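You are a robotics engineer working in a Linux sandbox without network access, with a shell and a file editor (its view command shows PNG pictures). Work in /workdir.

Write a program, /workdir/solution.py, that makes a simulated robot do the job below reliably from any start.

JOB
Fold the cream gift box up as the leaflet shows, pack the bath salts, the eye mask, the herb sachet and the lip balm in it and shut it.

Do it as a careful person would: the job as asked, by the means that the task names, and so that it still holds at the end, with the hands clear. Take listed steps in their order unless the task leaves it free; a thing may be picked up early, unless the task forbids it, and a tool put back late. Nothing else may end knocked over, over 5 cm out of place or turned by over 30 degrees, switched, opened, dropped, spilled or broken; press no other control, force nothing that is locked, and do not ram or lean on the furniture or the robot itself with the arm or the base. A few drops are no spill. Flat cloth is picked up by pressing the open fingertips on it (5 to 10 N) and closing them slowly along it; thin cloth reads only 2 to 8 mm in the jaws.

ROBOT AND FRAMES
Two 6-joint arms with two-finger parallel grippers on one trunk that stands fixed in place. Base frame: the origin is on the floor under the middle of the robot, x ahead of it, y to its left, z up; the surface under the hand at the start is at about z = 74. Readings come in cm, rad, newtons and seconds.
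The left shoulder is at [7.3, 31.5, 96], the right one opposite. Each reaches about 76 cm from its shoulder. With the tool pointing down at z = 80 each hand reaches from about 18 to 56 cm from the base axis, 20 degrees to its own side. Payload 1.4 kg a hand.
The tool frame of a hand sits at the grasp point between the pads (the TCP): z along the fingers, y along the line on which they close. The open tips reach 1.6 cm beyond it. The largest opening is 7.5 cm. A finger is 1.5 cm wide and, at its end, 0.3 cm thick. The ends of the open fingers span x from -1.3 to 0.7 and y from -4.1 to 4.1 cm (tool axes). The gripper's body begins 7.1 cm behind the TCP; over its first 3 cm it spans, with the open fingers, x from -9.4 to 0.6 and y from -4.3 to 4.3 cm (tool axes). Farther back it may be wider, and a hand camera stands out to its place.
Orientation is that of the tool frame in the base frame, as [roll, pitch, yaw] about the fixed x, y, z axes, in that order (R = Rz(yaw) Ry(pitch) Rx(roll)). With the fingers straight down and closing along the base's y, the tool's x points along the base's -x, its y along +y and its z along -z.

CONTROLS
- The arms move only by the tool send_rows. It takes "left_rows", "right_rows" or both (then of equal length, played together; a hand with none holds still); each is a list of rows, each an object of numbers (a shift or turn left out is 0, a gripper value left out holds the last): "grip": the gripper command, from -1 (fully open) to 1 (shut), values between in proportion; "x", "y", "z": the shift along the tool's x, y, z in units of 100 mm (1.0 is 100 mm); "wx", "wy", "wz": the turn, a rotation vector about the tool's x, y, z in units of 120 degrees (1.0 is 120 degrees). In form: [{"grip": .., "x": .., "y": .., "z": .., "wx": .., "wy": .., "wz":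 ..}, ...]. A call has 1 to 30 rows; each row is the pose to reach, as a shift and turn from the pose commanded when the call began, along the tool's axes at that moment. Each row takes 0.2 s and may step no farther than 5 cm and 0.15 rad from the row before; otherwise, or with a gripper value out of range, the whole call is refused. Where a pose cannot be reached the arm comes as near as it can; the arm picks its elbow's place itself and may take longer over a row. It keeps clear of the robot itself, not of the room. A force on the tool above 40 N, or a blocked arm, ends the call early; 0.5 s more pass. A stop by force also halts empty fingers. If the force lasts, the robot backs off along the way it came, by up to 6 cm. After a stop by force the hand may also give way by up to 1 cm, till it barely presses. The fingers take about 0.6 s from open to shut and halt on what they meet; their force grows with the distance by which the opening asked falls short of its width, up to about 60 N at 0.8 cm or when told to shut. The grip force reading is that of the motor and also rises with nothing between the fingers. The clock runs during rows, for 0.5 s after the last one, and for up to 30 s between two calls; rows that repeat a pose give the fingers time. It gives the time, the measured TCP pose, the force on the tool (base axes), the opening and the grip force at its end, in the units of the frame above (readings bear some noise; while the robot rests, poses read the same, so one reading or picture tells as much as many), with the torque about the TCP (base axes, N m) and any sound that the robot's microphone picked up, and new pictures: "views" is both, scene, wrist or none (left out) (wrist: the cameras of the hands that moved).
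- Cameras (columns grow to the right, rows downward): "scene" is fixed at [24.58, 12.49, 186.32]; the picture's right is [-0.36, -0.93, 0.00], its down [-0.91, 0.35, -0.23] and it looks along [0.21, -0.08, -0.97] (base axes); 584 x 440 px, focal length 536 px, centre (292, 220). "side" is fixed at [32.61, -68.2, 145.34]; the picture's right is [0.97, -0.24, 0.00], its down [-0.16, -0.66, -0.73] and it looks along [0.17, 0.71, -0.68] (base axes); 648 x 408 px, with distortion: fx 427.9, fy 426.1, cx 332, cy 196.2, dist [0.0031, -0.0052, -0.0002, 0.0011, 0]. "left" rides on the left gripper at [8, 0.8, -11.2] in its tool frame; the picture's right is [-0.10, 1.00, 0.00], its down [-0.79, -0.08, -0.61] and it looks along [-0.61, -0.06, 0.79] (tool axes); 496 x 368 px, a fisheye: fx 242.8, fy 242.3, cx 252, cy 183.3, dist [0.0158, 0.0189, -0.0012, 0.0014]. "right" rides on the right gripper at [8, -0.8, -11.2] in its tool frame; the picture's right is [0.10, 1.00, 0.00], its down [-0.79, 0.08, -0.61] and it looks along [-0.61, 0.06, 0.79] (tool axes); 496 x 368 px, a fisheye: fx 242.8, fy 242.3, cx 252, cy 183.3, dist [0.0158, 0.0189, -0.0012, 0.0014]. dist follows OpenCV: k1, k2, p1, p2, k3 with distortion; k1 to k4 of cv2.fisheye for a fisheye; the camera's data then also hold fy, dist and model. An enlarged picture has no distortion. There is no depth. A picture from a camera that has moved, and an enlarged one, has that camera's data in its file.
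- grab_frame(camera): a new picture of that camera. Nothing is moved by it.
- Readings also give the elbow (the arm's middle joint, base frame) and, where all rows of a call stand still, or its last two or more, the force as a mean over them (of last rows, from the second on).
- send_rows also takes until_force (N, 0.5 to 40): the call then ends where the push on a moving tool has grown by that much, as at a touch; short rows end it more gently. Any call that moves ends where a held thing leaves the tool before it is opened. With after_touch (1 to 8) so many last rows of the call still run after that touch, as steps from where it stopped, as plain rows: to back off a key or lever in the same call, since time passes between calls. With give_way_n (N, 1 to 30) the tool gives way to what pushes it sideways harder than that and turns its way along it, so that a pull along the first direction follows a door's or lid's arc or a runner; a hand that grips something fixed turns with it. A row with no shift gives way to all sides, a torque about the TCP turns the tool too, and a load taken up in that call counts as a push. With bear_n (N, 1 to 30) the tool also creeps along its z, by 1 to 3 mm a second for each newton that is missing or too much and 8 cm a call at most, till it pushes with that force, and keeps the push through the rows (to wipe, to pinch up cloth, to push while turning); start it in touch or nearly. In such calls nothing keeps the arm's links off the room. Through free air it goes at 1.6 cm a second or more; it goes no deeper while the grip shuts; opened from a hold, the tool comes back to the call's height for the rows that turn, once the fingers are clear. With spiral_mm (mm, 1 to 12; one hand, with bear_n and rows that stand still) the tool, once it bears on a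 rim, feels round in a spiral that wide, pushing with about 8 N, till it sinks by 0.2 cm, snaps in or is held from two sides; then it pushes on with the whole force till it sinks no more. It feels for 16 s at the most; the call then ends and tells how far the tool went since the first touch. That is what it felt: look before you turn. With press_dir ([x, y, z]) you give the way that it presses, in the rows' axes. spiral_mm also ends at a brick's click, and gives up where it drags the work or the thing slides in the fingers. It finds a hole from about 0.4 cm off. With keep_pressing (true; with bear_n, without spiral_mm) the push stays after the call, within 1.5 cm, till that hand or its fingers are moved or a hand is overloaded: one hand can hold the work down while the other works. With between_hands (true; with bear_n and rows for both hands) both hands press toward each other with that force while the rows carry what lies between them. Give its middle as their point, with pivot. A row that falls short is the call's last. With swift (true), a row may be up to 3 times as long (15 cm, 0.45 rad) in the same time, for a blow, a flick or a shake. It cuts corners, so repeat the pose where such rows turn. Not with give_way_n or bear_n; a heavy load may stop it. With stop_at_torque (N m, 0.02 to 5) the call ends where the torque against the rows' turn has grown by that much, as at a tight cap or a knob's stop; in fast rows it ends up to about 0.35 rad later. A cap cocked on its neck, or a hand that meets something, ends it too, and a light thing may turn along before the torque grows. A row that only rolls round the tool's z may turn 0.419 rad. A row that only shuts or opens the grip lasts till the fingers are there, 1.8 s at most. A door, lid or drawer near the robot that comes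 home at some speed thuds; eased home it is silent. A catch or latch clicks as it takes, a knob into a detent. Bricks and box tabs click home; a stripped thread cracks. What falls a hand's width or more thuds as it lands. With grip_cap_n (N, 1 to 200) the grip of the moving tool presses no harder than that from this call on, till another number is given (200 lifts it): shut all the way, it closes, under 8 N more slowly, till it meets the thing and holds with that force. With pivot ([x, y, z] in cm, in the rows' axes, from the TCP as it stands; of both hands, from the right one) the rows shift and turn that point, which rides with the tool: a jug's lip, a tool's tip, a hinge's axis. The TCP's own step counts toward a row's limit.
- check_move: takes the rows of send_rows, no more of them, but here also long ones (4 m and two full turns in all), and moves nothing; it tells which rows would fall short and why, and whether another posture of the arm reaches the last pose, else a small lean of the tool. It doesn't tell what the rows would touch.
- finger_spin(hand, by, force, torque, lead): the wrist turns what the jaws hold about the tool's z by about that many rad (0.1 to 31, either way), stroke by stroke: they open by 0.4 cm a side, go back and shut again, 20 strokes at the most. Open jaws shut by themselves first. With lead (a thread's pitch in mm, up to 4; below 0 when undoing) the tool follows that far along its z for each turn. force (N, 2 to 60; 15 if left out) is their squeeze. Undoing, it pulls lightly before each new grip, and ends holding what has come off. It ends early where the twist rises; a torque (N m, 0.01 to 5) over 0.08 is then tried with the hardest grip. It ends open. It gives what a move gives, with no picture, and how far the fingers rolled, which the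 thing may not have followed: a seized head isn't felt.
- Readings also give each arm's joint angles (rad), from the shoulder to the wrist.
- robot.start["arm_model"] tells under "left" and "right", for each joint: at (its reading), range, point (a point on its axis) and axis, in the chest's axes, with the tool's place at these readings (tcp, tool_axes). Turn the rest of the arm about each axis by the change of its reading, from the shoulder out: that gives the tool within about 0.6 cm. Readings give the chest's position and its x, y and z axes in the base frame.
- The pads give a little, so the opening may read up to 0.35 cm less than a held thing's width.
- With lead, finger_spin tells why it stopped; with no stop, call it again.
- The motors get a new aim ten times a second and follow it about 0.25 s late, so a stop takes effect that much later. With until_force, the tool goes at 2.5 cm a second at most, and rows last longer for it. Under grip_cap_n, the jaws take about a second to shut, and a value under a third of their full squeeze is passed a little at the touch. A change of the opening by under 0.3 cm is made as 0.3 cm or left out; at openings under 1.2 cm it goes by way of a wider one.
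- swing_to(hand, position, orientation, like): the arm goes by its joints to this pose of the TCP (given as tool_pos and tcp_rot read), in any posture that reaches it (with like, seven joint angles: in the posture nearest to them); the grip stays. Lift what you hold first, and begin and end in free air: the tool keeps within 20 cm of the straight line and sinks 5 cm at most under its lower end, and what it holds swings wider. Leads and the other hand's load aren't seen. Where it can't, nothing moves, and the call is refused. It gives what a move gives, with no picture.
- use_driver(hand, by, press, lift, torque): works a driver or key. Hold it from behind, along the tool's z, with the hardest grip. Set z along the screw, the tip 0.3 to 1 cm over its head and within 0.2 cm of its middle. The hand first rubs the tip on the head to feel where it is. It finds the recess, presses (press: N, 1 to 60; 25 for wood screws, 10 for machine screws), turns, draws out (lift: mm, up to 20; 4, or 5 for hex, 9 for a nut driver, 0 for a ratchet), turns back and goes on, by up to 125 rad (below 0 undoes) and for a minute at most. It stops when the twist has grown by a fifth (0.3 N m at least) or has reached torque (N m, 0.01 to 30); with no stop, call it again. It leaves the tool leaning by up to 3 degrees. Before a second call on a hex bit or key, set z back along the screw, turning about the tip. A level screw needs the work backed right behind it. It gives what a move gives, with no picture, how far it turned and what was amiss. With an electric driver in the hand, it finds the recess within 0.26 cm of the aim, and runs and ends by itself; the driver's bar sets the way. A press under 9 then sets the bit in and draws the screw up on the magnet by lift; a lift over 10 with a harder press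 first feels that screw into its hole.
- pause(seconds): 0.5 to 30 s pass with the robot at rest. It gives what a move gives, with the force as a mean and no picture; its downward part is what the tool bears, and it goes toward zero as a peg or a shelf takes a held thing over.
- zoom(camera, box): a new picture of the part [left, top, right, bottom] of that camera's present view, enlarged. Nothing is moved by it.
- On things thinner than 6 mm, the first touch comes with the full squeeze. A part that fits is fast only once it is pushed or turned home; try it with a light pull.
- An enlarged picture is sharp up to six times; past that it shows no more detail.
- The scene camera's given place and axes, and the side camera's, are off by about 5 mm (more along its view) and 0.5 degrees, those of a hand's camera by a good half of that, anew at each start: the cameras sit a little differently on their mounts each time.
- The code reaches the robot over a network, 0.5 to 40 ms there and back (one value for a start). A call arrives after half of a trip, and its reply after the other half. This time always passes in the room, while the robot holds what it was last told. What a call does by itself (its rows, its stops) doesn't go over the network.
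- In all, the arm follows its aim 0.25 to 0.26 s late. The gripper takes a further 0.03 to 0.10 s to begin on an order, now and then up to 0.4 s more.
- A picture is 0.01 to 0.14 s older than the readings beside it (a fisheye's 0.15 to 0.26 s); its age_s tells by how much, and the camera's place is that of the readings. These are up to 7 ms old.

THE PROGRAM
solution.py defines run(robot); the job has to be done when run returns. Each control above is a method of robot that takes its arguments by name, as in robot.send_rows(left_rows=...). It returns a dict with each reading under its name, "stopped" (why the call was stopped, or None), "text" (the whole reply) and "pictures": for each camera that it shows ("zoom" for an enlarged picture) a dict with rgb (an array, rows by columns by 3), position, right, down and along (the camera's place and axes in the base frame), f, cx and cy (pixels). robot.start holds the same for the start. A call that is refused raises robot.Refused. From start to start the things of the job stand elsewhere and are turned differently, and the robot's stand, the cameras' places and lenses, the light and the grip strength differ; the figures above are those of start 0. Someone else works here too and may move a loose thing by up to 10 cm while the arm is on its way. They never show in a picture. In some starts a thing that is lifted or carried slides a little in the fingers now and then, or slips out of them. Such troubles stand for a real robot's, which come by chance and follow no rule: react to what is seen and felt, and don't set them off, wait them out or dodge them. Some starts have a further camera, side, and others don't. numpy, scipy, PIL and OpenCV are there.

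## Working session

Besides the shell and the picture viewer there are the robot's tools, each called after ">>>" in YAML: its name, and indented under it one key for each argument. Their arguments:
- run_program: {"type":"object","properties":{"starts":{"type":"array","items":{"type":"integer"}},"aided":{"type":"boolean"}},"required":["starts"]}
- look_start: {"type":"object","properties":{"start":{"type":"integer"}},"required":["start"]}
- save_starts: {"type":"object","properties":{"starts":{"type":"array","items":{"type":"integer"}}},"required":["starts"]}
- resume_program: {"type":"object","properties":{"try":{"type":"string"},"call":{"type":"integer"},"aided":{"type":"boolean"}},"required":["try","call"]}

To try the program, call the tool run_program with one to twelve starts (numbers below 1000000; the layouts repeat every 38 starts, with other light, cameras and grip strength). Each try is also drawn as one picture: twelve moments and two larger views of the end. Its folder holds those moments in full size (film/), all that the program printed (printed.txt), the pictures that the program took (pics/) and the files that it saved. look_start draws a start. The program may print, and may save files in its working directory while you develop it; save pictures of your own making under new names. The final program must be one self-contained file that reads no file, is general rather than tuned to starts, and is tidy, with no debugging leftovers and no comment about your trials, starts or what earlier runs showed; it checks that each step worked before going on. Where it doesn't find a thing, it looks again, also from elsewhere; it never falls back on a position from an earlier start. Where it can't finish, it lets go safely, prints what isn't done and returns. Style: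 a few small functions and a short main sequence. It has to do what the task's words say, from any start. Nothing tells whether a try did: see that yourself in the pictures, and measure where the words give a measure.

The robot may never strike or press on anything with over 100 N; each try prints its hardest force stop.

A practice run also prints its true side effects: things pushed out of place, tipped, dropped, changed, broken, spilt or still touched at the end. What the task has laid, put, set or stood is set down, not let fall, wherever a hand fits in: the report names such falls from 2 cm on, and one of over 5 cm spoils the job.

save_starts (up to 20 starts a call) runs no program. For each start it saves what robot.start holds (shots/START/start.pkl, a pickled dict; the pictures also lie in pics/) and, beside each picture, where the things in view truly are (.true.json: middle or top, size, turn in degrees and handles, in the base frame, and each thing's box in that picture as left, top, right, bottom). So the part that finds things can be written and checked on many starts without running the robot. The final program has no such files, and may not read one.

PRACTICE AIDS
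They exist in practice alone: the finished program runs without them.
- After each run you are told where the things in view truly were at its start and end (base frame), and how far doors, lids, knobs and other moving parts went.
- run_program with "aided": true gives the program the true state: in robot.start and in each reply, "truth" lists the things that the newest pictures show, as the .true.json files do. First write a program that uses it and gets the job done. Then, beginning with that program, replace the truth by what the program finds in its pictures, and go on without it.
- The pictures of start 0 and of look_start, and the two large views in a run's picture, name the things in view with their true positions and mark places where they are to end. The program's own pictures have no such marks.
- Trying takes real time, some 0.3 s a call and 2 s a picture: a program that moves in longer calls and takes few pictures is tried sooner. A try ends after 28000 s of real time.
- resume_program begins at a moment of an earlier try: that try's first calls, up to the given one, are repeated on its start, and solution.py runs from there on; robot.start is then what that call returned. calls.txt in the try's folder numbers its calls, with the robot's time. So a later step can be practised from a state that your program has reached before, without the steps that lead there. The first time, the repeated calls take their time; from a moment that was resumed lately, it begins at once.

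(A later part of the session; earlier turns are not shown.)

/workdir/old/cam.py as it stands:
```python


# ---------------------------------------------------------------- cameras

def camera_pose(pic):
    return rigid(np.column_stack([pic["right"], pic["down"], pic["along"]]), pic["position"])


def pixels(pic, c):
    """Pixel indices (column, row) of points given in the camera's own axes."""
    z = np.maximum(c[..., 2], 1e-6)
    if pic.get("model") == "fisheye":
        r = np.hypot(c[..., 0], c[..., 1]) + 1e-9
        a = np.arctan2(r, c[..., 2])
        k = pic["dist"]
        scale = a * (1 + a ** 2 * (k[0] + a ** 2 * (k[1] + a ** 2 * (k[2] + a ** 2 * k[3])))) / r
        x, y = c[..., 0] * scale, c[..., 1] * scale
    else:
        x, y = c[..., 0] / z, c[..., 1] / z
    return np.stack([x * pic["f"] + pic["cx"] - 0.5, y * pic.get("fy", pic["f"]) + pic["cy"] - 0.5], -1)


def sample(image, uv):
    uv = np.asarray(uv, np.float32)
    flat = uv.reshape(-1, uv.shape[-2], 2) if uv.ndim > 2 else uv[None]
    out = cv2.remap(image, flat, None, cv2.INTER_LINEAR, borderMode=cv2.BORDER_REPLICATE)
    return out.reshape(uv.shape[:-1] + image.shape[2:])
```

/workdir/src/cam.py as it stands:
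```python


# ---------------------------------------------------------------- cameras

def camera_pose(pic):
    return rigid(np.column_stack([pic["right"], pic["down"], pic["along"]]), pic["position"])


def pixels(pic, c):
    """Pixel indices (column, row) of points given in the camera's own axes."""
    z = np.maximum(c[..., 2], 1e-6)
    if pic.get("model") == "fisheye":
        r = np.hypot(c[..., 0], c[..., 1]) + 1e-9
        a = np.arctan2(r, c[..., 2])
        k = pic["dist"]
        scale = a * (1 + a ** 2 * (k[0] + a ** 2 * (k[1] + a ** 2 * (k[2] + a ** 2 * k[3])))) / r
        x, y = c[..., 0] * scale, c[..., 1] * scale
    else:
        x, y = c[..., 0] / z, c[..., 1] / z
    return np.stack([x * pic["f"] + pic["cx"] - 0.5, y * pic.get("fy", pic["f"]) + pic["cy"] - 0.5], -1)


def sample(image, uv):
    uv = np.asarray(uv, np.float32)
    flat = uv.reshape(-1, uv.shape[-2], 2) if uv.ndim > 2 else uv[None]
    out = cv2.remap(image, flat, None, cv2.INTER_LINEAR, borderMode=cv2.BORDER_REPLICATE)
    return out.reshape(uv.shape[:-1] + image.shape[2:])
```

```bash
cd /workdir && ls && wc -l src/* tools/* && cat tools/mk.sh
```

```text
__pycache__
old
pics
runs
shots
solution.py
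src
start0
tools
v
  109 src/arm.py
   27 src/cam.py
   21 src/e1.py
   37 src/e2.py
   39 src/e3.py
   30 src/e4.py
   36 src/e5.py
   42 src/e6.py
   57 src/e7.py
   58 src/e8.py
  209 src/est.py
  143 src/kin.py
   52 src/model.py
   51 src/xb.py
   13 tools/layouts.py
   15 tools/lib.py
   13 tools/log.py
    2 tools/mk.sh
   15 tools/mont.py
   10 tools/rect.py
   14 tools/t1.py
   68 tools/t2.py
   16 tools/t3.py
   26 tools/t4.py
 1103 total
#!/bin/bash
cd /workdir/src; cat kin.py model.py cam.py est.py arm.py xb.py "$@" > ../solution.py; python3 -m py_compile ../solution.py
```

```bash
cd /workdir && cat src/kin.py src/model.py src/cam.py
```

```text
import numpy as np
import cv2
from scipy.spatial.transform import Rotation

# ---------------------------------------------------------------- geometry
# Lengths are in cm. A hand's pose is a 4 x 4 matrix: the tool's axes, placed at the fingertips.

UP = np.array([0.0, 0.0, 1.0])


def unit(v):
    v = np.asarray(v, float)
    return v / (np.linalg.norm(v) + 1e-12)


def cross(a, b):
    return np.array([a[1] * b[2] - a[2] * b[1], a[2] * b[0] - a[0] * b[2], a[0] * b[1] - a[1] * b[0]])


def rotation(vector):
    return cv2.Rodrigues(np.asarray(vector, float))[0]


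def rotvec(R):
    return Rotation.from_matrix(R).as_rotvec()


def turn(axis, degrees):
    return rotation(unit(axis) * np.radians(degrees))


def heading(degrees):
    return np.array([np.cos(np.radians(degrees)), np.sin(np.radians(degrees)), 0.0])


def rigid(R, t):
    T = np.eye(4)
    T[:3, :3], T[:3, 3] = R, t
    return T


def nudge(six):
    return rigid(rotation(six[3:]), six[:3])


def inverse(T):
    return rigid(T[:3, :3].T, -T[:3, :3].T @ T[:3, 3])


def carry(T, points):
    return np.asarray(points, float) @ T[:3, :3].T + T[:3, 3]


def shifted(T, by):
    return rigid(T[:3, :3], T[:3, 3] + by)


def between(A, B, part):
    R = A[:3, :3] @ rotation(part * rotvec(A[:3, :3].T @ B[:3, :3]))
    return rigid(R, A[:3, 3] + part * (B[:3, 3] - A[:3, 3]))


def apart(A, B):
    """Distance (cm) and angle (rad) between two poses."""
    return np.linalg.norm(B[:3, 3] - A[:3, 3]), np.linalg.norm(rotvec(A[:3, :3].T @ B[:3, :3]))


def frame(z, x):
    """Tool axes with the fingers along z and the hand camera towards x."""
    z = unit(z)
    x = unit(np.asarray(x, float) - z * np.dot(x, z))
    return np.column_stack([x, cross(z, x), z])


def lean(towards, tilt, camera):
    """Tool axes pointing down with the camera on one heading, then leant over towards another (degrees)."""
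    return turn(cross(UP, heading(towards)), tilt) @ frame(-UP, heading(camera))


# ---------------------------------------------------------------- the arms

SIDE = {"left": 1.0, "right": -1.0}
TIP = 1.6
ARM_BASE = np.array([6.0, -30.0, 96.0])
JOINT_LOW = np.array([-2.583, -1.536, 0.35, -1.536, 0.035, -2.059])
JOINT_HIGH = np.array([3.019, 2.059, 3.054, 1.536, 3.107, 2.059])


def forward(hand, q):
    """The hand's pose at these joint angles, and a point and the axis of each joint. The left arm is a mirror image."""
    mirror = np.array([1.0, -SIDE[hand], 1.0])
    out, n = heading(np.degrees(q[0])), heading(np.degrees(q[0]) + 90)

    def along(pitch):
        return np.sin(pitch) * out + np.cos(pitch) * UP

    shoulder = ARM_BASE + 2.0 * out
    elbow = shoulder + 26.4 * along(q[1])
    fore = elbow + 24.5 * along(q[1] + q[2]) - 6.0 * along(q[1] + q[2] + np.pi / 2)
    u = along(q[1] + q[2] + q[3])
    wrist = fore + 7.4 * u
    z, x0 = np.cos(q[4]) * n + np.sin(q[4]) * u, cross(n, u)
    x = np.cos(q[5]) * x0 + np.sin(q[5]) * cross(z, x0)
    pose = rigid(frame(z * mirror, x * mirror), (wrist + (16.63 + TIP) * z + 4.4 * x) * mirror)
    points = np.array([ARM_BASE, shoulder, elbow, fore, wrist, wrist]) * mirror
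    return pose, points, np.array([UP, n, n, n, x0, z]) * mirror * mirror[1]


def joints_for(hand, pose):
    """Joint angles for a pose; where it is too far away, the elbow's angle falls below its range."""
    mirror = np.array([1.0, -SIDE[hand], 1.0])
    x, z = pose[:3, 0] * mirror, pose[:3, 2] * mirror
    wrist = pose[:3, 3] * mirror - (16.63 + TIP) * z - 4.4 * x - ARM_BASE
    q1 = np.arctan2(wrist[1], wrist[0])
    out, n = heading(np.degrees(q1)), heading(np.degrees(q1) + 90)
    pitch = np.arctan2(z @ out, z[2])
    u = np.sin(pitch) * out + np.cos(pitch) * UP
    r, h = (wrist - 7.4 * u) @ out - 2.0, wrist[2] - 7.4 * u[2]
    a, b = 26.4, np.hypot(24.5, 6.0)
    c = (r * r + h * h - a * a - b * b) / (2 * a * b)
    bend = np.arccos(np.clip(c, -1, 1))
    q2 = np.arctan2(r, h) - np.arctan2(b * np.sin(bend), a + b * np.cos(bend))
    q3 = bend + np.arctan2(6.0, 24.5) - max(0.0, c - 1)
    q4 = (pitch - q2 - q3 + np.pi) % (2 * np.pi) - np.pi
    x0 = cross(n, u)
    return np.array([q1, q2, q3, q4, np.arccos(np.clip(z @ n, -1, 1)), np.arctan2(cross(x0, x) @ z, x0 @ x)])


def joint_margin(hand, pose):
    """How far (rad) a pose lies inside the joints' ranges; negative where it can't be reached."""
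    q = joints_for(hand, pose)
    return float(np.minimum(q - JOINT_LOW, JOINT_HIGH - q).min())


def jacobian(hand, q):
    """Shift (cm) and turn of the fingertips for a radian of each joint."""
    pose, points, axes = forward(hand, q)
    return np.vstack([np.cross(axes, pose[:3, 3] - points).T, axes.T])


def wrench(force, arm=(0, 0, 0)):
    """A force that acts this far from the middle of the fingertips, and its moment."""
    return np.concatenate([force, cross(arm, force)])


# ---------------------------------------------------------------- the box
# Box frame (cm): origin under the middle of the floor, x to its right side, y to the lid, z up.

TABLE = 74.0
CARD = 0.3


def mirrored(half):
    return half + [(-x, y) for x, y in reversed(half)]


def box_panels():
    """name: (parent, a point of the crease, the way out from the crease, outline in the flat blank)"""
    panels = {
        "floor": (None, (0, 0), (0, 0), mirrored([(8.65, -7.91), (8.65, 7.91)])),
        "front": ("floor", (0, -7.91), (0, -1), mirrored([(8.62, -7.91), (8.77, -8.4), (8.77, -12.81)])),
        "top": ("front", (0, -12.81), (0, -1), mirrored([(8.33, -12.81), (8.33, -13.5)])),
        "inner": ("top", (0, -13.5), (0, -1), mirrored([(8.32, -13.5), (8.03, -18.08), (6.5, -18.08), (6.2, -18.38),
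                                                       (3.22, -18.38), (2.95, -18.08)])),
        "back": ("floor", (0, 7.91), (0, 1), mirrored([(8.6, 7.91), (8.6, 12.81)])),
        "lid": ("back", (0, 12.81), (0, 1), mirrored([(8.22, 12.81), (8.22, 27.6)])),
        "flap": ("lid", (0, 27.6), (0, 1), mirrored([(7.68, 27.6), (6.5, 31.62)])),
    }
    for s, tag in ((1, "+"), (-1, "-")):
        for name, parent, at, out, outline in (
            ("side", "floor", (8.65, 0), (1, 0), [(8.65, -7.57), (13.5, -7.57), (13.5, 7.57), (8.65, 7.57)]),
            ("front ear", "side" + tag, (0, -7.57), (0, -1),
             [(8.95, -7.57), (8.95, -13.45), (12.28, -13.45), (13.3, -11.43), (13.3, -7.57)]),
            ("back ear", "side" + tag, (0, 7.57), (0, 1),
             [(8.95, 7.57), (13.28, 7.57), (13.28, 11.2), (12.26, 13.17), (8.95, 13.17)]),
            ("wing", "lid", (8.2, 0), (1, 0), [(8.2, 13.44), (8.95, 13.6), (9.75, 14.12), (10.6, 15.05), (11.4, 16.25),
                                               (12.22, 17.88), (12.22, 25.25), (8.2, 26.86)]),
        ):
            panels[name + tag] = (parent, (s * at[0], at[1]), (s * out[0], out[1]), [(s * x, y) for x, y in outline])
    return panels


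PANELS = box_panels()
SLOTS = [[(s * 2.9, -7.45), (s * 6.55, -7.45), (s * 6.55, -6.96), (s * 2.9, -6.96)] for s in (1, -1)]


def folded(angles):
    """For each panel, the map from the flat blank to the box frame at these crease angles (degrees)."""
    maps = {"floor": np.eye(4)}
    for name, (parent, at, out, _) in PANELS.items():
        if parent:
            R = rotation(np.radians(angles.get(name, 0.0)) * np.array([out[1], -out[0], 0]))
            pivot = np.array([*at, CARD / 2])
            maps[name] = maps[parent] @ rigid(R, pivot - R @ pivot)
    return maps


# ---------------------------------------------------------------- cameras

def camera_pose(pic):
    return rigid(np.column_stack([pic["right"], pic["down"], pic["along"]]), pic["position"])


def pixels(pic, c):
    """Pixel indices (column, row) of points given in the camera's own axes."""
    z = np.maximum(c[..., 2], 1e-6)
    if pic.get("model") == "fisheye":
        r = np.hypot(c[..., 0], c[..., 1]) + 1e-9
        a = np.arctan2(r, c[..., 2])
        k = pic["dist"]
        scale = a * (1 + a ** 2 * (k[0] + a ** 2 * (k[1] + a ** 2 * (k[2] + a ** 2 * k[3])))) / r
        x, y = c[..., 0] * scale, c[..., 1] * scale
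    else:
        x, y = c[..., 0] / z, c[..., 1] / z
    return np.stack([x * pic["f"] + pic["cx"] - 0.5, y * pic.get("fy", pic["f"]) + pic["cy"] - 0.5], -1)


def sample(image, uv):
    uv = np.asarray(uv, np.float32)
    flat = uv.reshape(-1, uv.shape[-2], 2) if uv.ndim > 2 else uv[None]
    out = cv2.remap(image, flat, None, cv2.INTER_LINEAR, borderMode=cv2.BORDER_REPLICATE)
    return out.reshape(uv.shape[:-1] + image.shape[2:])
```

```bash
cd /workdir && cat src/est.py src/arm.py src/xb.py src/e8.py
```

```text
# ---------------------------------------------------------------- what is known, and how well

CREASES = [name for name in PANELS if name != "floor"]
MOUNT = [0.3] * 3 + [0.007] * 3
SPREAD = {"left": [0.03] * 6, "right": [0.03] * 6, "left camera": MOUNT, "right camera": MOUNT,
          "scene camera": [0.6, 0.6, 1.2] + [0.01] * 3, "sway": [0.08] * 3 + [0.004] * 3,
          "box": [2.0, 2.0, 0.05, 0.1], "creases": [0.2] * len(CREASES)}


class Belief:
    """Kalman estimate of the joints' offsets, the cameras' mounts, the box's place and its creases' angles."""

    def __init__(self):
        ends = np.cumsum([len(s) for s in SPREAD.values()])
        self.index = {name: np.arange(end - len(s), end) for (name, s), end in zip(SPREAD.items(), ends)}
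        self.index.update({name: self.index["creases"][[k]] for k, name in enumerate(CREASES)})
        self.x = np.zeros(ends[-1])
        self.P = np.diag(np.concatenate(list(SPREAD.values())) ** 2)

    def __getitem__(self, name):
        return self.x[self.index[name]]

    def assume(self, name, value, spread):
        i = self.index[name]
        self.x[i], self.P[i, :], self.P[:, i] = value, 0, 0
        self.P[i, i] = np.square(spread)

    def doubt(self, name, spread):
        self.P[self.index[name], self.index[name]] += np.square(spread)

    def slopes(self, predict, names):
        """The prediction, and how it changes with each of the unknowns named."""
        base = predict()
        J = np.zeros((*base.shape, len(self.x)))
        for i in np.concatenate([self.index[name] for name in names]):
            self.x[i] += 1e-4
            J[..., i] = (predict() - base) / 1e-4
            self.x[i] -= 1e-4
        return base, J

    def fuse(self, before, J, miss, noise, slack=0.0):
        """One step of a robust update of the estimate `before`. Returns the covariance that goes with it."""
        miss = miss + J @ (self.x - before)
        step, prior = self.x - before, np.linalg.inv(self.P)
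        for wide in (4.0, 2.0, 1.0, 1.0):
            weight = 1 / noise ** 2 / (1 + ((miss - J @ step) / (wide * np.maximum(slack, noise))) ** 2)
            P = np.linalg.inv(prior + J.T @ (J * weight[:, None]))
            step = P @ J.T @ (weight * miss)
        self.x = before + step
        return P

    def learn(self, predict, names, seen, noise):
        base, J = self.slopes(predict, names)
        spread = np.sqrt(((J @ self.P) * J).sum(1))
        self.P = self.fuse(self.x.copy(), J, seen - base, np.full(len(J), noise), spread)

    @property
    def box(self):
        x, y, z, yaw = self["box"]
        return rigid(rotation(yaw * UP), [x, y, z])

    @property
    def angles(self):
        return dict(zip(CREASES, self["creases"]))


class View:
    """A picture together with the way its camera's true pose follows from the belief."""

    def __init__(self, belief, pic, arm=None):
        self.belief, self.pic, self.arm = belief, pic, arm
        self.name = arm.hand if arm else "scene"
        self.q = arm.q if arm else None
        self.mount = inverse(arm.read_pose) @ camera_pose(pic) if arm else camera_pose(pic)
        self.unknowns = [self.name + " camera"] + ([self.name, "sway"] if arm else [])
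        rgb = cv2.GaussianBlur(pic["rgb"].astype(np.float32), (0, 0), 0.7)
        self.light = rgb.mean(2)
        self.warmth = (rgb[..., 0] - rgb[..., 2]) / (self.light + 10)

    def on_hand(self):
        return self.mount @ nudge(self.belief[self.name + " camera"])

    def camera(self):
        if not self.arm:
            return self.on_hand()
        return self.arm.true_pose(self.q) @ nudge(self.belief["sway"]) @ self.on_hand()

    def pixels(self, points):
        return pixels(self.pic, carry(inverse(self.camera()), points))


def outline_samples():
    """Points along the panels' edges in the flat blank: panel number, place and outward direction."""
    found = []
    for k, (_, _, _, outline) in enumerate(PANELS.values()):
        corners = np.array(outline, float)
        sign = np.sign(cv2.contourArea(corners.astype(np.float32), True))
        for a, b in zip(corners, np.roll(corners, -1, 0)):
            along = unit(b - a)
            for s in np.arange(0.3, np.linalg.norm(b - a) - 0.2, 0.5):
                found.append([k, *(a + s * along), CARD / 2, sign * along[1], -sign * along[0], 0])
    found = np.array(found)
    return found[:, 0].astype(int), found[:, 1:4], found[:, 4:]


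EDGE_PANEL, EDGE_POINT, EDGE_OUT = outline_samples()


def panel_poses(belief):
    return belief.box @ np.array(list(folded(belief.angles).values()))


def place(poses, points):
    return np.einsum("nij,nj->ni", poses[:, :3, :3], points) + poses[:, :3, 3]


def first_hits(poses, eye, points):
    """For rays from the eye through the points, where each first meets a panel (1 is at the point), and which."""
    nearest, which = np.full(len(points), np.inf), np.full(len(points), -1)
    for k, (T, mask) in enumerate(zip(poses, PANEL_MASKS)):
        e, p = carry(inverse(T), eye), carry(inverse(T), points)
        for face in (0.0, CARD):
            t = (face - e[2]) / (p[:, 2] - e[2] + 1e-9)
            cell = np.clip(((e + t[:, None] * (p - e))[:, :2] + 35) * 10, 0, 699).astype(int)
            hit = (mask[cell[:, 1], cell[:, 0]] > 0) & (t > 0) & (t < nearest)
            nearest[hit], which[hit] = t[hit], k
    return nearest, which


PANEL_MASKS = [cv2.fillPoly(np.zeros((700, 700), np.uint8), [((np.array(o) + 35) * 160 - 8).astype(np.int32)], 1, shift=4)
               for _, _, _, o in PANELS.values()]


def outlines(view):
    """The edge points that show against the table: panel, place in the blank, and outward direction in the picture."""
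    poses, eye = panel_poses(view.belief), view.camera()[:3, 3]
    T = poses[EDGE_PANEL]
    middle = place(T, EDGE_POINT)
    local_eye = np.einsum("nji,nj->ni", T[:, :3, :3], eye - middle)
    far_face = -np.sign(local_eye[:, 2]) * np.sign((local_eye * EDGE_OUT).sum(1))
    points = EDGE_POINT + far_face[:, None] * UP * CARD / 2
    along = np.cross(UP, EDGE_OUT)
    across = np.cross(along, local_eye)
    across *= (np.sign((across * EDGE_OUT).sum(1)) / np.linalg.norm(across, axis=1))[:, None]
    uv = view.pixels(place(T, points))
    tangent = view.pixels(place(T, points + 0.05 * along)) - uv
    normal = tangent[:, ::-1] * [1, -1] / (np.linalg.norm(tangent, axis=1)[:, None] + 1e-9)
    normal *= np.sign((normal * (view.pixels(place(T, points + 0.05 * across)) - uv)).sum(1))[:, None]
    clear = np.all([first_hits(poses, eye, place(T, points + gap * across))[1] < 0 for gap in (0.2, 0.7)], 0)
    size = np.array(view.light.shape[::-1])
    keep = clear & np.all((uv > 6) & (uv < size - 6), 1) & (carry(inverse(view.camera()), middle)[:, 2] > 2)
    return EDGE_PANEL[keep], points[keep], normal[keep]


def nearest_edges(view, uv, normal, reach):
    """How far out along each normal the card ends in the picture, and whether it does."""
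    s = np.arange(-reach.max() - 3, reach.max() + 3.01, 0.5)
    line = uv[:, None] + normal[:, None] * s[None, :, None]
    warmth, light = sample(view.warmth, line), sample(view.light, line)
    drop = (warmth[:, :-4] - warmth[:, 4:]) * (np.minimum(light[:, :-4], light[:, 4:]) > 55)
    k = (drop * (np.abs(s[2:-2]) <= reach[:, None]))[:, 1:-1].argmax(1) + 1
    a, b, c = (drop[np.arange(len(k)), k + d] for d in (-1, 0, 1))
    return s[2:-2][k] + 0.25 * np.clip((a - c) / (a - 2 * b + c - 1e-9), -1, 1), b > 0.1


def fit_box(view):
    """Brings the belief in line with the box's outline in a picture. Returns the share of it that was found."""
    belief = view.belief
    belief.assume("sway", 0, SPREAD["sway"])
    before, P, share = belief.x.copy(), belief.P, 0.0
    for most in (25, 14, 8, 4, 3):
        panel, points, normal = outlines(view)
        if len(panel) < 10:
            return 0.0
        uv, J = belief.slopes(lambda: view.pixels(place(panel_poses(belief)[panel], points)),
                              view.unknowns + ["box", "creases"])
        J = np.einsum("ni,nij->nj", normal, J)
        reach = np.clip(2.5 * np.sqrt(((J @ belief.P) * J).sum(1)), 3, most)
        miss, found = nearest_edges(view, uv, normal, reach)
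        P = belief.fuse(before, J[found], miss[found], np.ones(found.sum()), reach[found] / 4)
        share = np.mean(found & (np.abs(miss) < 1.5))
    belief.P = P
    return share


def fit_fingertips(view):
    """Learns where the hand camera sits from the dark fingertips against the card."""
    half = view.arm.width / 2 + 0.17
    tips = np.array([[0.6, y, 0.03] for y in ((-half, half) if half > 2 else (0.0,))])

    def predict():
        return pixels(view.pic, carry(inverse(view.on_hand()), tips)).ravel()

    seen = []
    for u, v in predict().reshape(-1, 2):
        grid = np.stack(np.meshgrid(u + np.arange(-18, 18, 0.25), v + np.arange(-18, 30, 0.25)), -1)
        patch = sample(view.light, grid)
        dark = patch < np.mean(np.percentile(patch, [5, 70]))
        count, labels = cv2.connectedComponents(dark.astype(np.uint8))
        rows, columns = np.nonzero(labels == np.argmax(np.bincount(labels[-1], dark[-1], count)))
        if np.percentile(patch, 70) < 2 * np.percentile(patch, 5) or not 8 < rows.min() < 150:
            return False
        top = rows < rows.min() + 8
        seen += [grid[rows[top], columns[top], 0].mean(), grid[rows.min(), 0, 1]]
    view.seen = np.array(seen) - predict()
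    view.belief.learn(predict, [view.name + " camera"], np.array(seen), 0.5)
    return True


# ---------------------------------------------------------------- moving the soft arms

STIFFNESS = np.array([80.0, 80.0, 80.0, 20.0, 10.0, 10.0]) * 100      # N cm for a radian
DRAG_UP = np.array([5.0, 13.0, 12.0, 10.0, 9.0, 7.0]) / 1000          # how far a moving joint trails its aim
DRAG_DOWN = np.array([5.0, 20.0, 12.0, 12.0, 9.0, 7.0]) / 1000


class Trouble(Exception):
    pass


class Arm:
    """Moves a hand through true poses, allowing for its joints' offsets, friction and softness."""

    def __init__(self, robot, hand, belief):
        self.robot, self.hand, self.belief = robot, hand, belief
        self.read(robot.start)
        self.aim, self.wanted = self.read_pose, self.q
        self.lead, self.push = np.zeros(6), np.zeros(6)

    def read(self, reply):
        R = Rotation.from_euler("xyz", reply[self.hand + "_tcp_rot"]).as_matrix()
        self.reply = reply
        self.read_pose = rigid(R, reply[self.hand + "_tool_pos"] + TIP * R[:, 2])
        self.q = joints_for(self.hand, self.read_pose)
        self.width = reply[self.hand + "_width"]

    def true_pose(self, q):
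        return forward(self.hand, q + self.belief[self.hand])[0]

    @property
    def pose(self):
        return self.true_pose(self.q)

    @property
    def goal(self):
        return self.true_pose(self.wanted)

    def joints(self, pose):
        return joints_for(self.hand, pose) - self.belief[self.hand]

    def move(self, *poses, pace=2.5, **options):
        """Along straight lines through the poses, pace cm a row."""
        path, start = [], self.goal
        for pose in poses:
            far, angle = apart(start, pose)
            n = int(max(far / pace, angle / min(0.11, 0.07 * pace))) + 1
            path += [self.joints(between(start, pose, k / n)) for k in range(1, n + 1)]
            start = pose
        return self.follow(path, **options)

    def swing(self, pose, **options):
        """Through free air, all joints turning evenly."""
        change = self.joints(pose) - self.wanted
        far, angle = apart(self.goal, pose)
        n = int(max(far / 3.5, angle / 0.11, np.abs(change).max() / 0.11)) + 1
        return self.follow([self.wanted + change * k / n for k in range(1, n + 1)], **options)

    def follow(self, path, push=(0, 0, 0), width=None, hold=0, **options):
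        """Plays a path of joint readings while the push on the fingertips (N) goes over to the one given."""
        if np.any((path < JOINT_LOW - 0.03) | (path > JOINT_HIGH + 0.03)):
            raise Trouble(f"the {self.hand} arm can't reach that far")
        aims, pushes = [self.aim], np.linspace(self.push, np.pad(push, (0, 6 - len(push))), len(path) + 1)[1:]
        for q, force in zip(path, pushes):
            self.lead = np.clip(self.lead + 6 * (q - self.wanted), np.minimum(self.lead, -DRAG_DOWN),
                                np.maximum(self.lead, DRAG_UP))
            self.wanted, self.push = q, force
            q = np.clip(q + self.lead + force @ jacobian(self.hand, q) / STIFFNESS, JOINT_LOW + 0.01, JOINT_HIGH - 0.01)
            last, aim = aims[-1], forward(self.hand, q)[0]
            far, angle = apart(last, aim)
            n = int(max(far / 4.6, angle / 0.145)) + 1
            aims += [between(last, aim, k / n) for k in range(1, n + 1)]
        widths = np.interp(np.arange(len(aims) - 1 + hold), [0, max(len(aims) - 2, 1e-6)], np.resize(width or 0, 2))
        aims = aims[1:] + aims[-1:] * hold
        for k in range(0, len(aims), 30):
            rows = [self.row(aim, None if width is None else w) for aim, w in zip(aims[k:k + 30], widths[k:])]
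            self.read(self.robot.send_rows(**{self.hand + "_rows": rows}, **options))
            self.aim = aims[k:k + 30][-1]
            if self.reply["stopped"] or any("out of reach" in key for key in self.reply):
                self.aim, self.wanted, self.lead, self.push = self.read_pose, self.q, np.zeros(6), np.zeros(6)
                raise Trouble(f"the {self.hand} arm was stopped: {self.reply['stopped'] or 'out of reach'}")
        return self.pose[:3, 3] - self.goal[:3, 3]

    def row(self, aim, width):
        to_tcp = rigid(np.eye(3), -TIP * UP)
        step = inverse(self.aim @ to_tcp) @ aim @ to_tcp
        numbers = [*step[:3, 3] / 10, *np.degrees(rotvec(step[:3, :3])) / 120]
        row = dict(zip(("x", "y", "z", "wx", "wy", "wz"), map(float, numbers)))
        return row if width is None else {**row, "grip": float(1 - 2 * width / 7.5)}

    def settle(self, within=0.1):
        """In free air: takes up what the hand still lacks of its goal."""
        for _ in range(3):
            if apart(self.pose, self.goal)[0] < within:
                break
            goal, self.wanted = self.wanted, self.q
            self.lead = np.clip(joints_for(self.hand, self.aim) - self.q, -2 * DRAG_DOWN, 2 * DRAG_UP)
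            self.follow([goal])

    def grip(self, width, **options):
        self.follow([self.wanted], push=self.push, width=width, **options)

    def press(self, force):
        """Pushes with that force (N) from where the fingertips are."""
        self.wanted, force = self.q, np.pad(force, (0, 6 - len(force)))
        self.lead = np.clip(6 * (force @ jacobian(self.hand, self.q)) / STIFFNESS, -DRAG_DOWN, DRAG_UP) * 0.5
        return self.follow([self.q] * 4, push=force)

import pickle
np.set_printoptions(precision=2,suppress=True,linewidth=170)
SHORT={'right side':'side+','left side':'side-','right front ear':'front ear+','left front ear':'front ear-','right back ear':'back ear+','left back ear':'back ear-','front wall':'front','wall top':'top','inner wall':'inner','back wall':'back','lid':'lid','right lid wing':'wing+','left lid wing':'wing-','lid flap':'flap'}
class Spy:
    def __init__(s,robot): s.r=robot; s.start=robot.start; s.T={}; s.n=0; s.log=[]; s.note(robot.start); s.Refused=robot.Refused
    def note(s,r):
        s.now={t['name']:t for t in r.get('truth',[])}; s.T.update(s.now)
        for k,v in r.items():
            if 'sound' in k or 'heard' in k or 'micro' in k: print('  !!',s.n,k,v)
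        s.log.append({k:v for k,v in r.items() if k not in('pictures','text')})
    def __getattr__(s,name):
        def f(**kw):
            r=getattr(s.r,name)(**kw); s.n+=1; s.note(r); return r
        return f
    def angles(s): return {SHORT[n[15:]]:t['now'] for n,t in s.now.items() if 'now' in t and n[15:] in SHORT}
    def save(s): pickle.dump(s.log,open('log.pkl','wb'))
class X:
    def __init__(s,robot):
        s.r=Spy(robot); s.b=Belief(); s.L=Arm(s.r,'left',s.b); s.R=Arm(s.r,'right',s.b)
        t=s.r.T['cream gift box']; s.b.assume('box',[*t['centre'][:2],74,np.radians(t['yaw'])],[.1,.1,.03,.01])
    def p(s,v): return carry(s.b.box,v)
    def d(s,v): return s.b.box[:3,:3]@np.array(v,float)
    def at(s,v,R): return rigid(R,s.p(v))
    def loc(s,a): return carry(inverse(s.b.box),a.pose[:3,3])
    def look(s,a,tips=False):
        v=View(s.b,s.r.grab_frame(camera=a.hand)['pictures'][a.hand],a)
        if tips: fit_fingertips(v)
        return fit_box(v)
    def scene(s): s.r.grab_frame(camera='scene')
    def zoom(s,cam='side',c=(0,0,3),half=16):
        pic=s.r.start['pictures'][cam]; P=s.p(c)
        u=pixels(pic,carry(inverse(camera_pose(pic)),P)); k=half*pic['f']/np.linalg.norm(P-pic['position'])
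        H,W=pic['rgb'].shape[:2]
        s.r.zoom(camera=cam,box=[int(v) for v in (max(0,u[0]-k*W/H),max(0,u[1]-k),min(W,u[0]+k*W/H),min(H,u[1]+k))])
    def st(s,tag,a=None):
        t=s.r.T['cream gift box']
        print(s.r.n,tag,'' if a is None else f'tip {s.loc(a)} goal {carry(inverse(s.b.box),a.goal[:3,3])}','box',t['centre'],t['yaw'],t['tilt'],{k:v for k,v in s.r.angles().items() if abs(v)>.5})
    def sync(s):
        t=s.r.T['cream gift box']; y=np.radians(t['yaw']); y+=2*np.pi*round((s.b['box'][3]-y)/2/np.pi)
        s.b.assume('box',[*t['centre'][:2],74,y],[.05,.05,.02,.007])
        for k,v in s.r.angles().items(): s.b.assume(k,v,.3)
    def park(s,a):
        sg=SIDE[a.hand]; a.move(shifted(a.goal,UP*max(0,90-a.goal[2,3]))); a.swing(rigid(lean(0,0,sg*140),[24,sg*42,94]))
    def calib(s,a):
        sg=SIDE[a.hand]
        for k,(v,R) in enumerate((((0,0,14),lean(sg*140,15,sg*160)),((-4,-sg*2,7),lean(sg*120,40,sg*120)),((5,-sg*2,7),lean(sg*70,20,sg*70)))):
            T=s.at(v,R)
            if joint_margin(a.hand,T)<.05: print('skip',k); continue
            a.swing(T,width=7.5 if k==0 else 0,hold=3); s.look(a,True)
        print(a.hand,(s.b[a.hand]*1000).round(0),s.b[a.hand+' camera'][:3])
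def run(robot):
    x=X(robot); L,R=x.L,x.R
    x.park(R); x.calib(L); x.park(L); x.calib(R)
    x.park(R); x.zoom('scene',(-3,0,0),12); x.sync()
    RL=lean(115,40,115)
    L.swing(x.at((3,-3,6),RL),width=0); L.move(x.at((3,-3,1.5),RL)); L.settle(); L.move(x.at((3,-3,0.2),RL),pace=.5)
    s=-1; Y=4; out=x.d((s,0,0)); L.press(np.array([0,0,-27])+5*out); x.sync()
    az=np.degrees(x.b['box'][3]); oaz=np.degrees(np.arctan2(out[1],out[0]))
    def at(r,z,roll,w):
        RR=lean(oaz,-roll,az+90); o=RR[:,1]*np.sign(RR[:,1]@out)
        return shifted(x.at((s*(8.65+r),Y,z),RR),-o*(w/2 if w else -.2))
    def loc():
        T=R.pose; p=carry(inverse(x.b.box),T[:3,3]+T[:3,1]*np.sign(T[:3,1]@out)*(R.width/2 if R.width>1 else -.2)); return np.array([s*p[0]-8.65,p[2]])
    ang=lambda: x.r.angles().get('side-')
    show=lambda t: print(' ',t,loc(),ang(),end='')
    for cycle,F in enumerate((12,12,14)):
        a0=ang(); x.sync(); roll=5
        if a0>5: break
        R.swing(at(6,4,roll,0),width=0); R.move(at(5.6,.8,roll,0)); R.settle(.05)
        R.move(at(5.5,0,roll,0),pace=.3,push=[0,0,-1]); show('down'); z0=loc()[1]
        R.move(at(5,z0,roll,0),pace=.2,push=-3*out+[0,0,-1]); show('in')
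        R.move(*[at(5,z0,roll,0)]*5,push=-F*out+[0,0,-1]); show('push'); r1,z1=loc(); print(); err=0
        for a in (8,15,21,26):
            r=np.radians(a); z=z1+.15+4.85*np.sin(r); last=ang()
            R.move(at(5-4.85*(1-np.cos(r)),z+err,max(5,a-6),0),pace=.25,push=-F*out); show(a); err+=.5*(z-loc()[1])
            if ang()<last-1: break
        else: x.r.pause(seconds=5); show('held')
        R.move(shifted(R.goal,out*1.5),pace=.4); show('out'); print()
    print()
    roll=-6; F=9
    R.move(at(7,4,0,0)); R.move(at(6,3,roll,7.5),width=7.5,hold=3)
    R.move(at(5.6,.8,roll,7.5)); R.settle(.05); a0=ang()
    R.move(at(5.5,0,roll,7.5),pace=.3,push=[0,0,-1]); show('down'); z0=loc()[1]
    R.move(at(4.9,z0,roll,7.5),pace=.2,push=-3*out+[0,0,-1]); show('in')
    R.move(*[at(4.9,z0,roll,7.5)]*5,push=-F*out+[0,0,-1]); show('push'); r1,z1=loc()
    err=.4
    for a in (20,32,44):
        r=np.radians(a); z=z1+.15+4.85*(np.sin(r)-np.sin(np.radians(a0)))
        R.move(at(4.9*np.cos(r),z+err,roll,7.5),pace=.25,push=-F*out); show(a); err+=.7*(z-loc()[1])
    print()
    R.move(shifted(R.goal,out*3),pace=.6); show('out'); R.move(at(5.8,.3,roll,7.5)); a0=ang(); m=1.3; print()
    wid=lambda a: np.interp(a,[40,130],[7.5,3])
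    def arc(a):
        t=np.radians(a)
        if a<=90: return at(4.85*np.cos(t)+.15*np.sin(t),max(.3,4.85*np.sin(t)-m),roll,wid(a))
        return at((4.85-m)*np.cos(t)+.15*np.sin(t),(4.85-m)*np.sin(t),roll,wid(a))
    def force(a): t=np.radians(max(a,80)); return -10*out*np.sin(t)+[0,0,10*np.cos(t)]
    if ang()>10:
        for A,t in ((70,0),(90,0),(110,0),(130,0),(130,5),(130,15),(150,0)):
            a0=int(ang())-5
            R.move(arc(a0),width=wid(a0)); R.move(*[arc(a) for a in range(a0,A+1,5)],push=force(A),width=(wid(a0),wid(A))); show(A)
            if t: x.r.pause(seconds=t); show('t')
            a0=max(A-70,15)
            R.move(*[arc(a) for a in range(A,a0-1,-7)],width=(wid(A),wid(a0))); show('back'); print()
        for t in (2,5,20): x.r.pause(seconds=t); show(t)
    R.move(shifted(R.goal,[0,0,8]))
    x.park(R); x.zoom('scene',(0,0,0),17); x.st('end')
    x.r.save()
```

```bash
cd /workdir && cat tools/layouts.py tools/lib.py tools/log.py tools/mont.py && python3 tools/layouts.py && ls v | head -50
```

```text
from lib import *
ims=[]
for s in range(38):
    p=load(f'shots/{s}/pics/000_scene.png')
    S=2.2
    X,Y=np.meshgrid(np.arange(100,5,-1/S),np.arange(62,-72,-1/S),indexing='ij')
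    P=np.stack([X,Y,X*0+74],-1)
    im=sample(p['rgb'],pixels(p,carry(np.linalg.inv(camera_pose(p)),P.reshape(-1,3)).reshape(P.shape)))[...,::-1].copy()
    for y in (30,-30): cv2.circle(im,(int((62-y)*S),int((100-6)*S)),4,(0,0,255),-1)
    for x in (20,40,60): cv2.line(im,(0,int((100-x)*S)),(12,int((100-x)*S)),(0,255,0))
    ims.append(im)
mont(ims[:20],'v/a.png',5,1,[str(i) for i in range(20)])
mont(ims[20:],'v/b.png',5,1,[str(i) for i in range(20,38)])
import sys,json,glob,pickle,os
sys.path.insert(0,'/workdir/tools')
from mont import mont
for _f in os.environ.get('MODS','kin model cam est arm').split():
    exec(open(f'/workdir/src/{_f}.py').read())
np.set_printoptions(precision=2,suppress=True,linewidth=170)
def load(f):
    p={k:(np.array(v) if isinstance(v,list) else v) for k,v in json.load(open(f[:-4]+'.json')).items()}
    p['rgb']=np.ascontiguousarray(cv2.imread(f)[...,::-1]); return p
def truthT(T):
    if isinstance(T,list): T={t['name']:t for t in T}
    t=T['cream gift box']; return rigid(turn(UP,t['yaw']),[*t['centre'][:2],74.0])

class FakeRobot:
    def __init__(s,start): s.start=start
from lib import *
d=sorted(glob.glob('runs/%03d_*'%int(sys.argv[1])))[0]
L=pickle.load(open(d+'/log.pkl','rb')); T={}
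for k,r in enumerate(L):
    T.update({t['name']:t for t in r.get('truth',[])}); Tb=truthT(T)
    if int(sys.argv[2])<=k<=int(sys.argv[3]):
        o=[]
        for h in sys.argv[4:] or SIDE:
            if h+'_tcp_rot' not in r: continue
            R=Rotation.from_euler('xyz',r[h+'_tcp_rot']).as_matrix()
            o+=[carry(inverse(Tb),r[h+'_tool_pos']+TIP*R[:,2]),(Tb[:3,:3].T@r[h+'_force']).round(1)]
        b=T['cream gift box']
        print(k,r.get('clock'),*o,b['centre'],b['yaw'],{n[15:]:t['now'] for n,t in T.items() if abs(t.get('now',0))>.5})
import sys, cv2, numpy as np
def mont(files, out, cols=3, scale=1.0, labels=None):
    ims=[cv2.imread(f) if isinstance(f,str) else f for f in files]
    h=max(i.shape[0] for i in ims); w=max(i.shape[1] for i in ims)
    rows=(len(ims)+cols-1)//cols
    M=np.zeros((rows*h,cols*w,3),np.uint8)
    for k,i in enumerate(ims):
        r,c=divmod(k,cols)
        M[r*h:r*h+i.shape[0],c*w:c*w+i.shape[1]]=i
        t=labels[k] if labels else (files[k][-28:] if isinstance(files[k],str) else str(k))
        cv2.putText(M,t,(c*w+3,r*h+14),cv2.FONT_HERSHEY_SIMPLEX,0.45,(0,255,255),1)
    if scale!=1: M=cv2.resize(M,None,fx=scale,fy=scale,interpolation=cv2.INTER_AREA if scale<1 else cv2.INTER_CUBIC)
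    cv2.imwrite(out,M)
if __name__=='__main__':
    mont(sys.argv[4:],sys.argv[1],int(sys.argv[2]),float(sys.argv[3]))
a.png
b.png
blank_raw.png
cal.pkl
```

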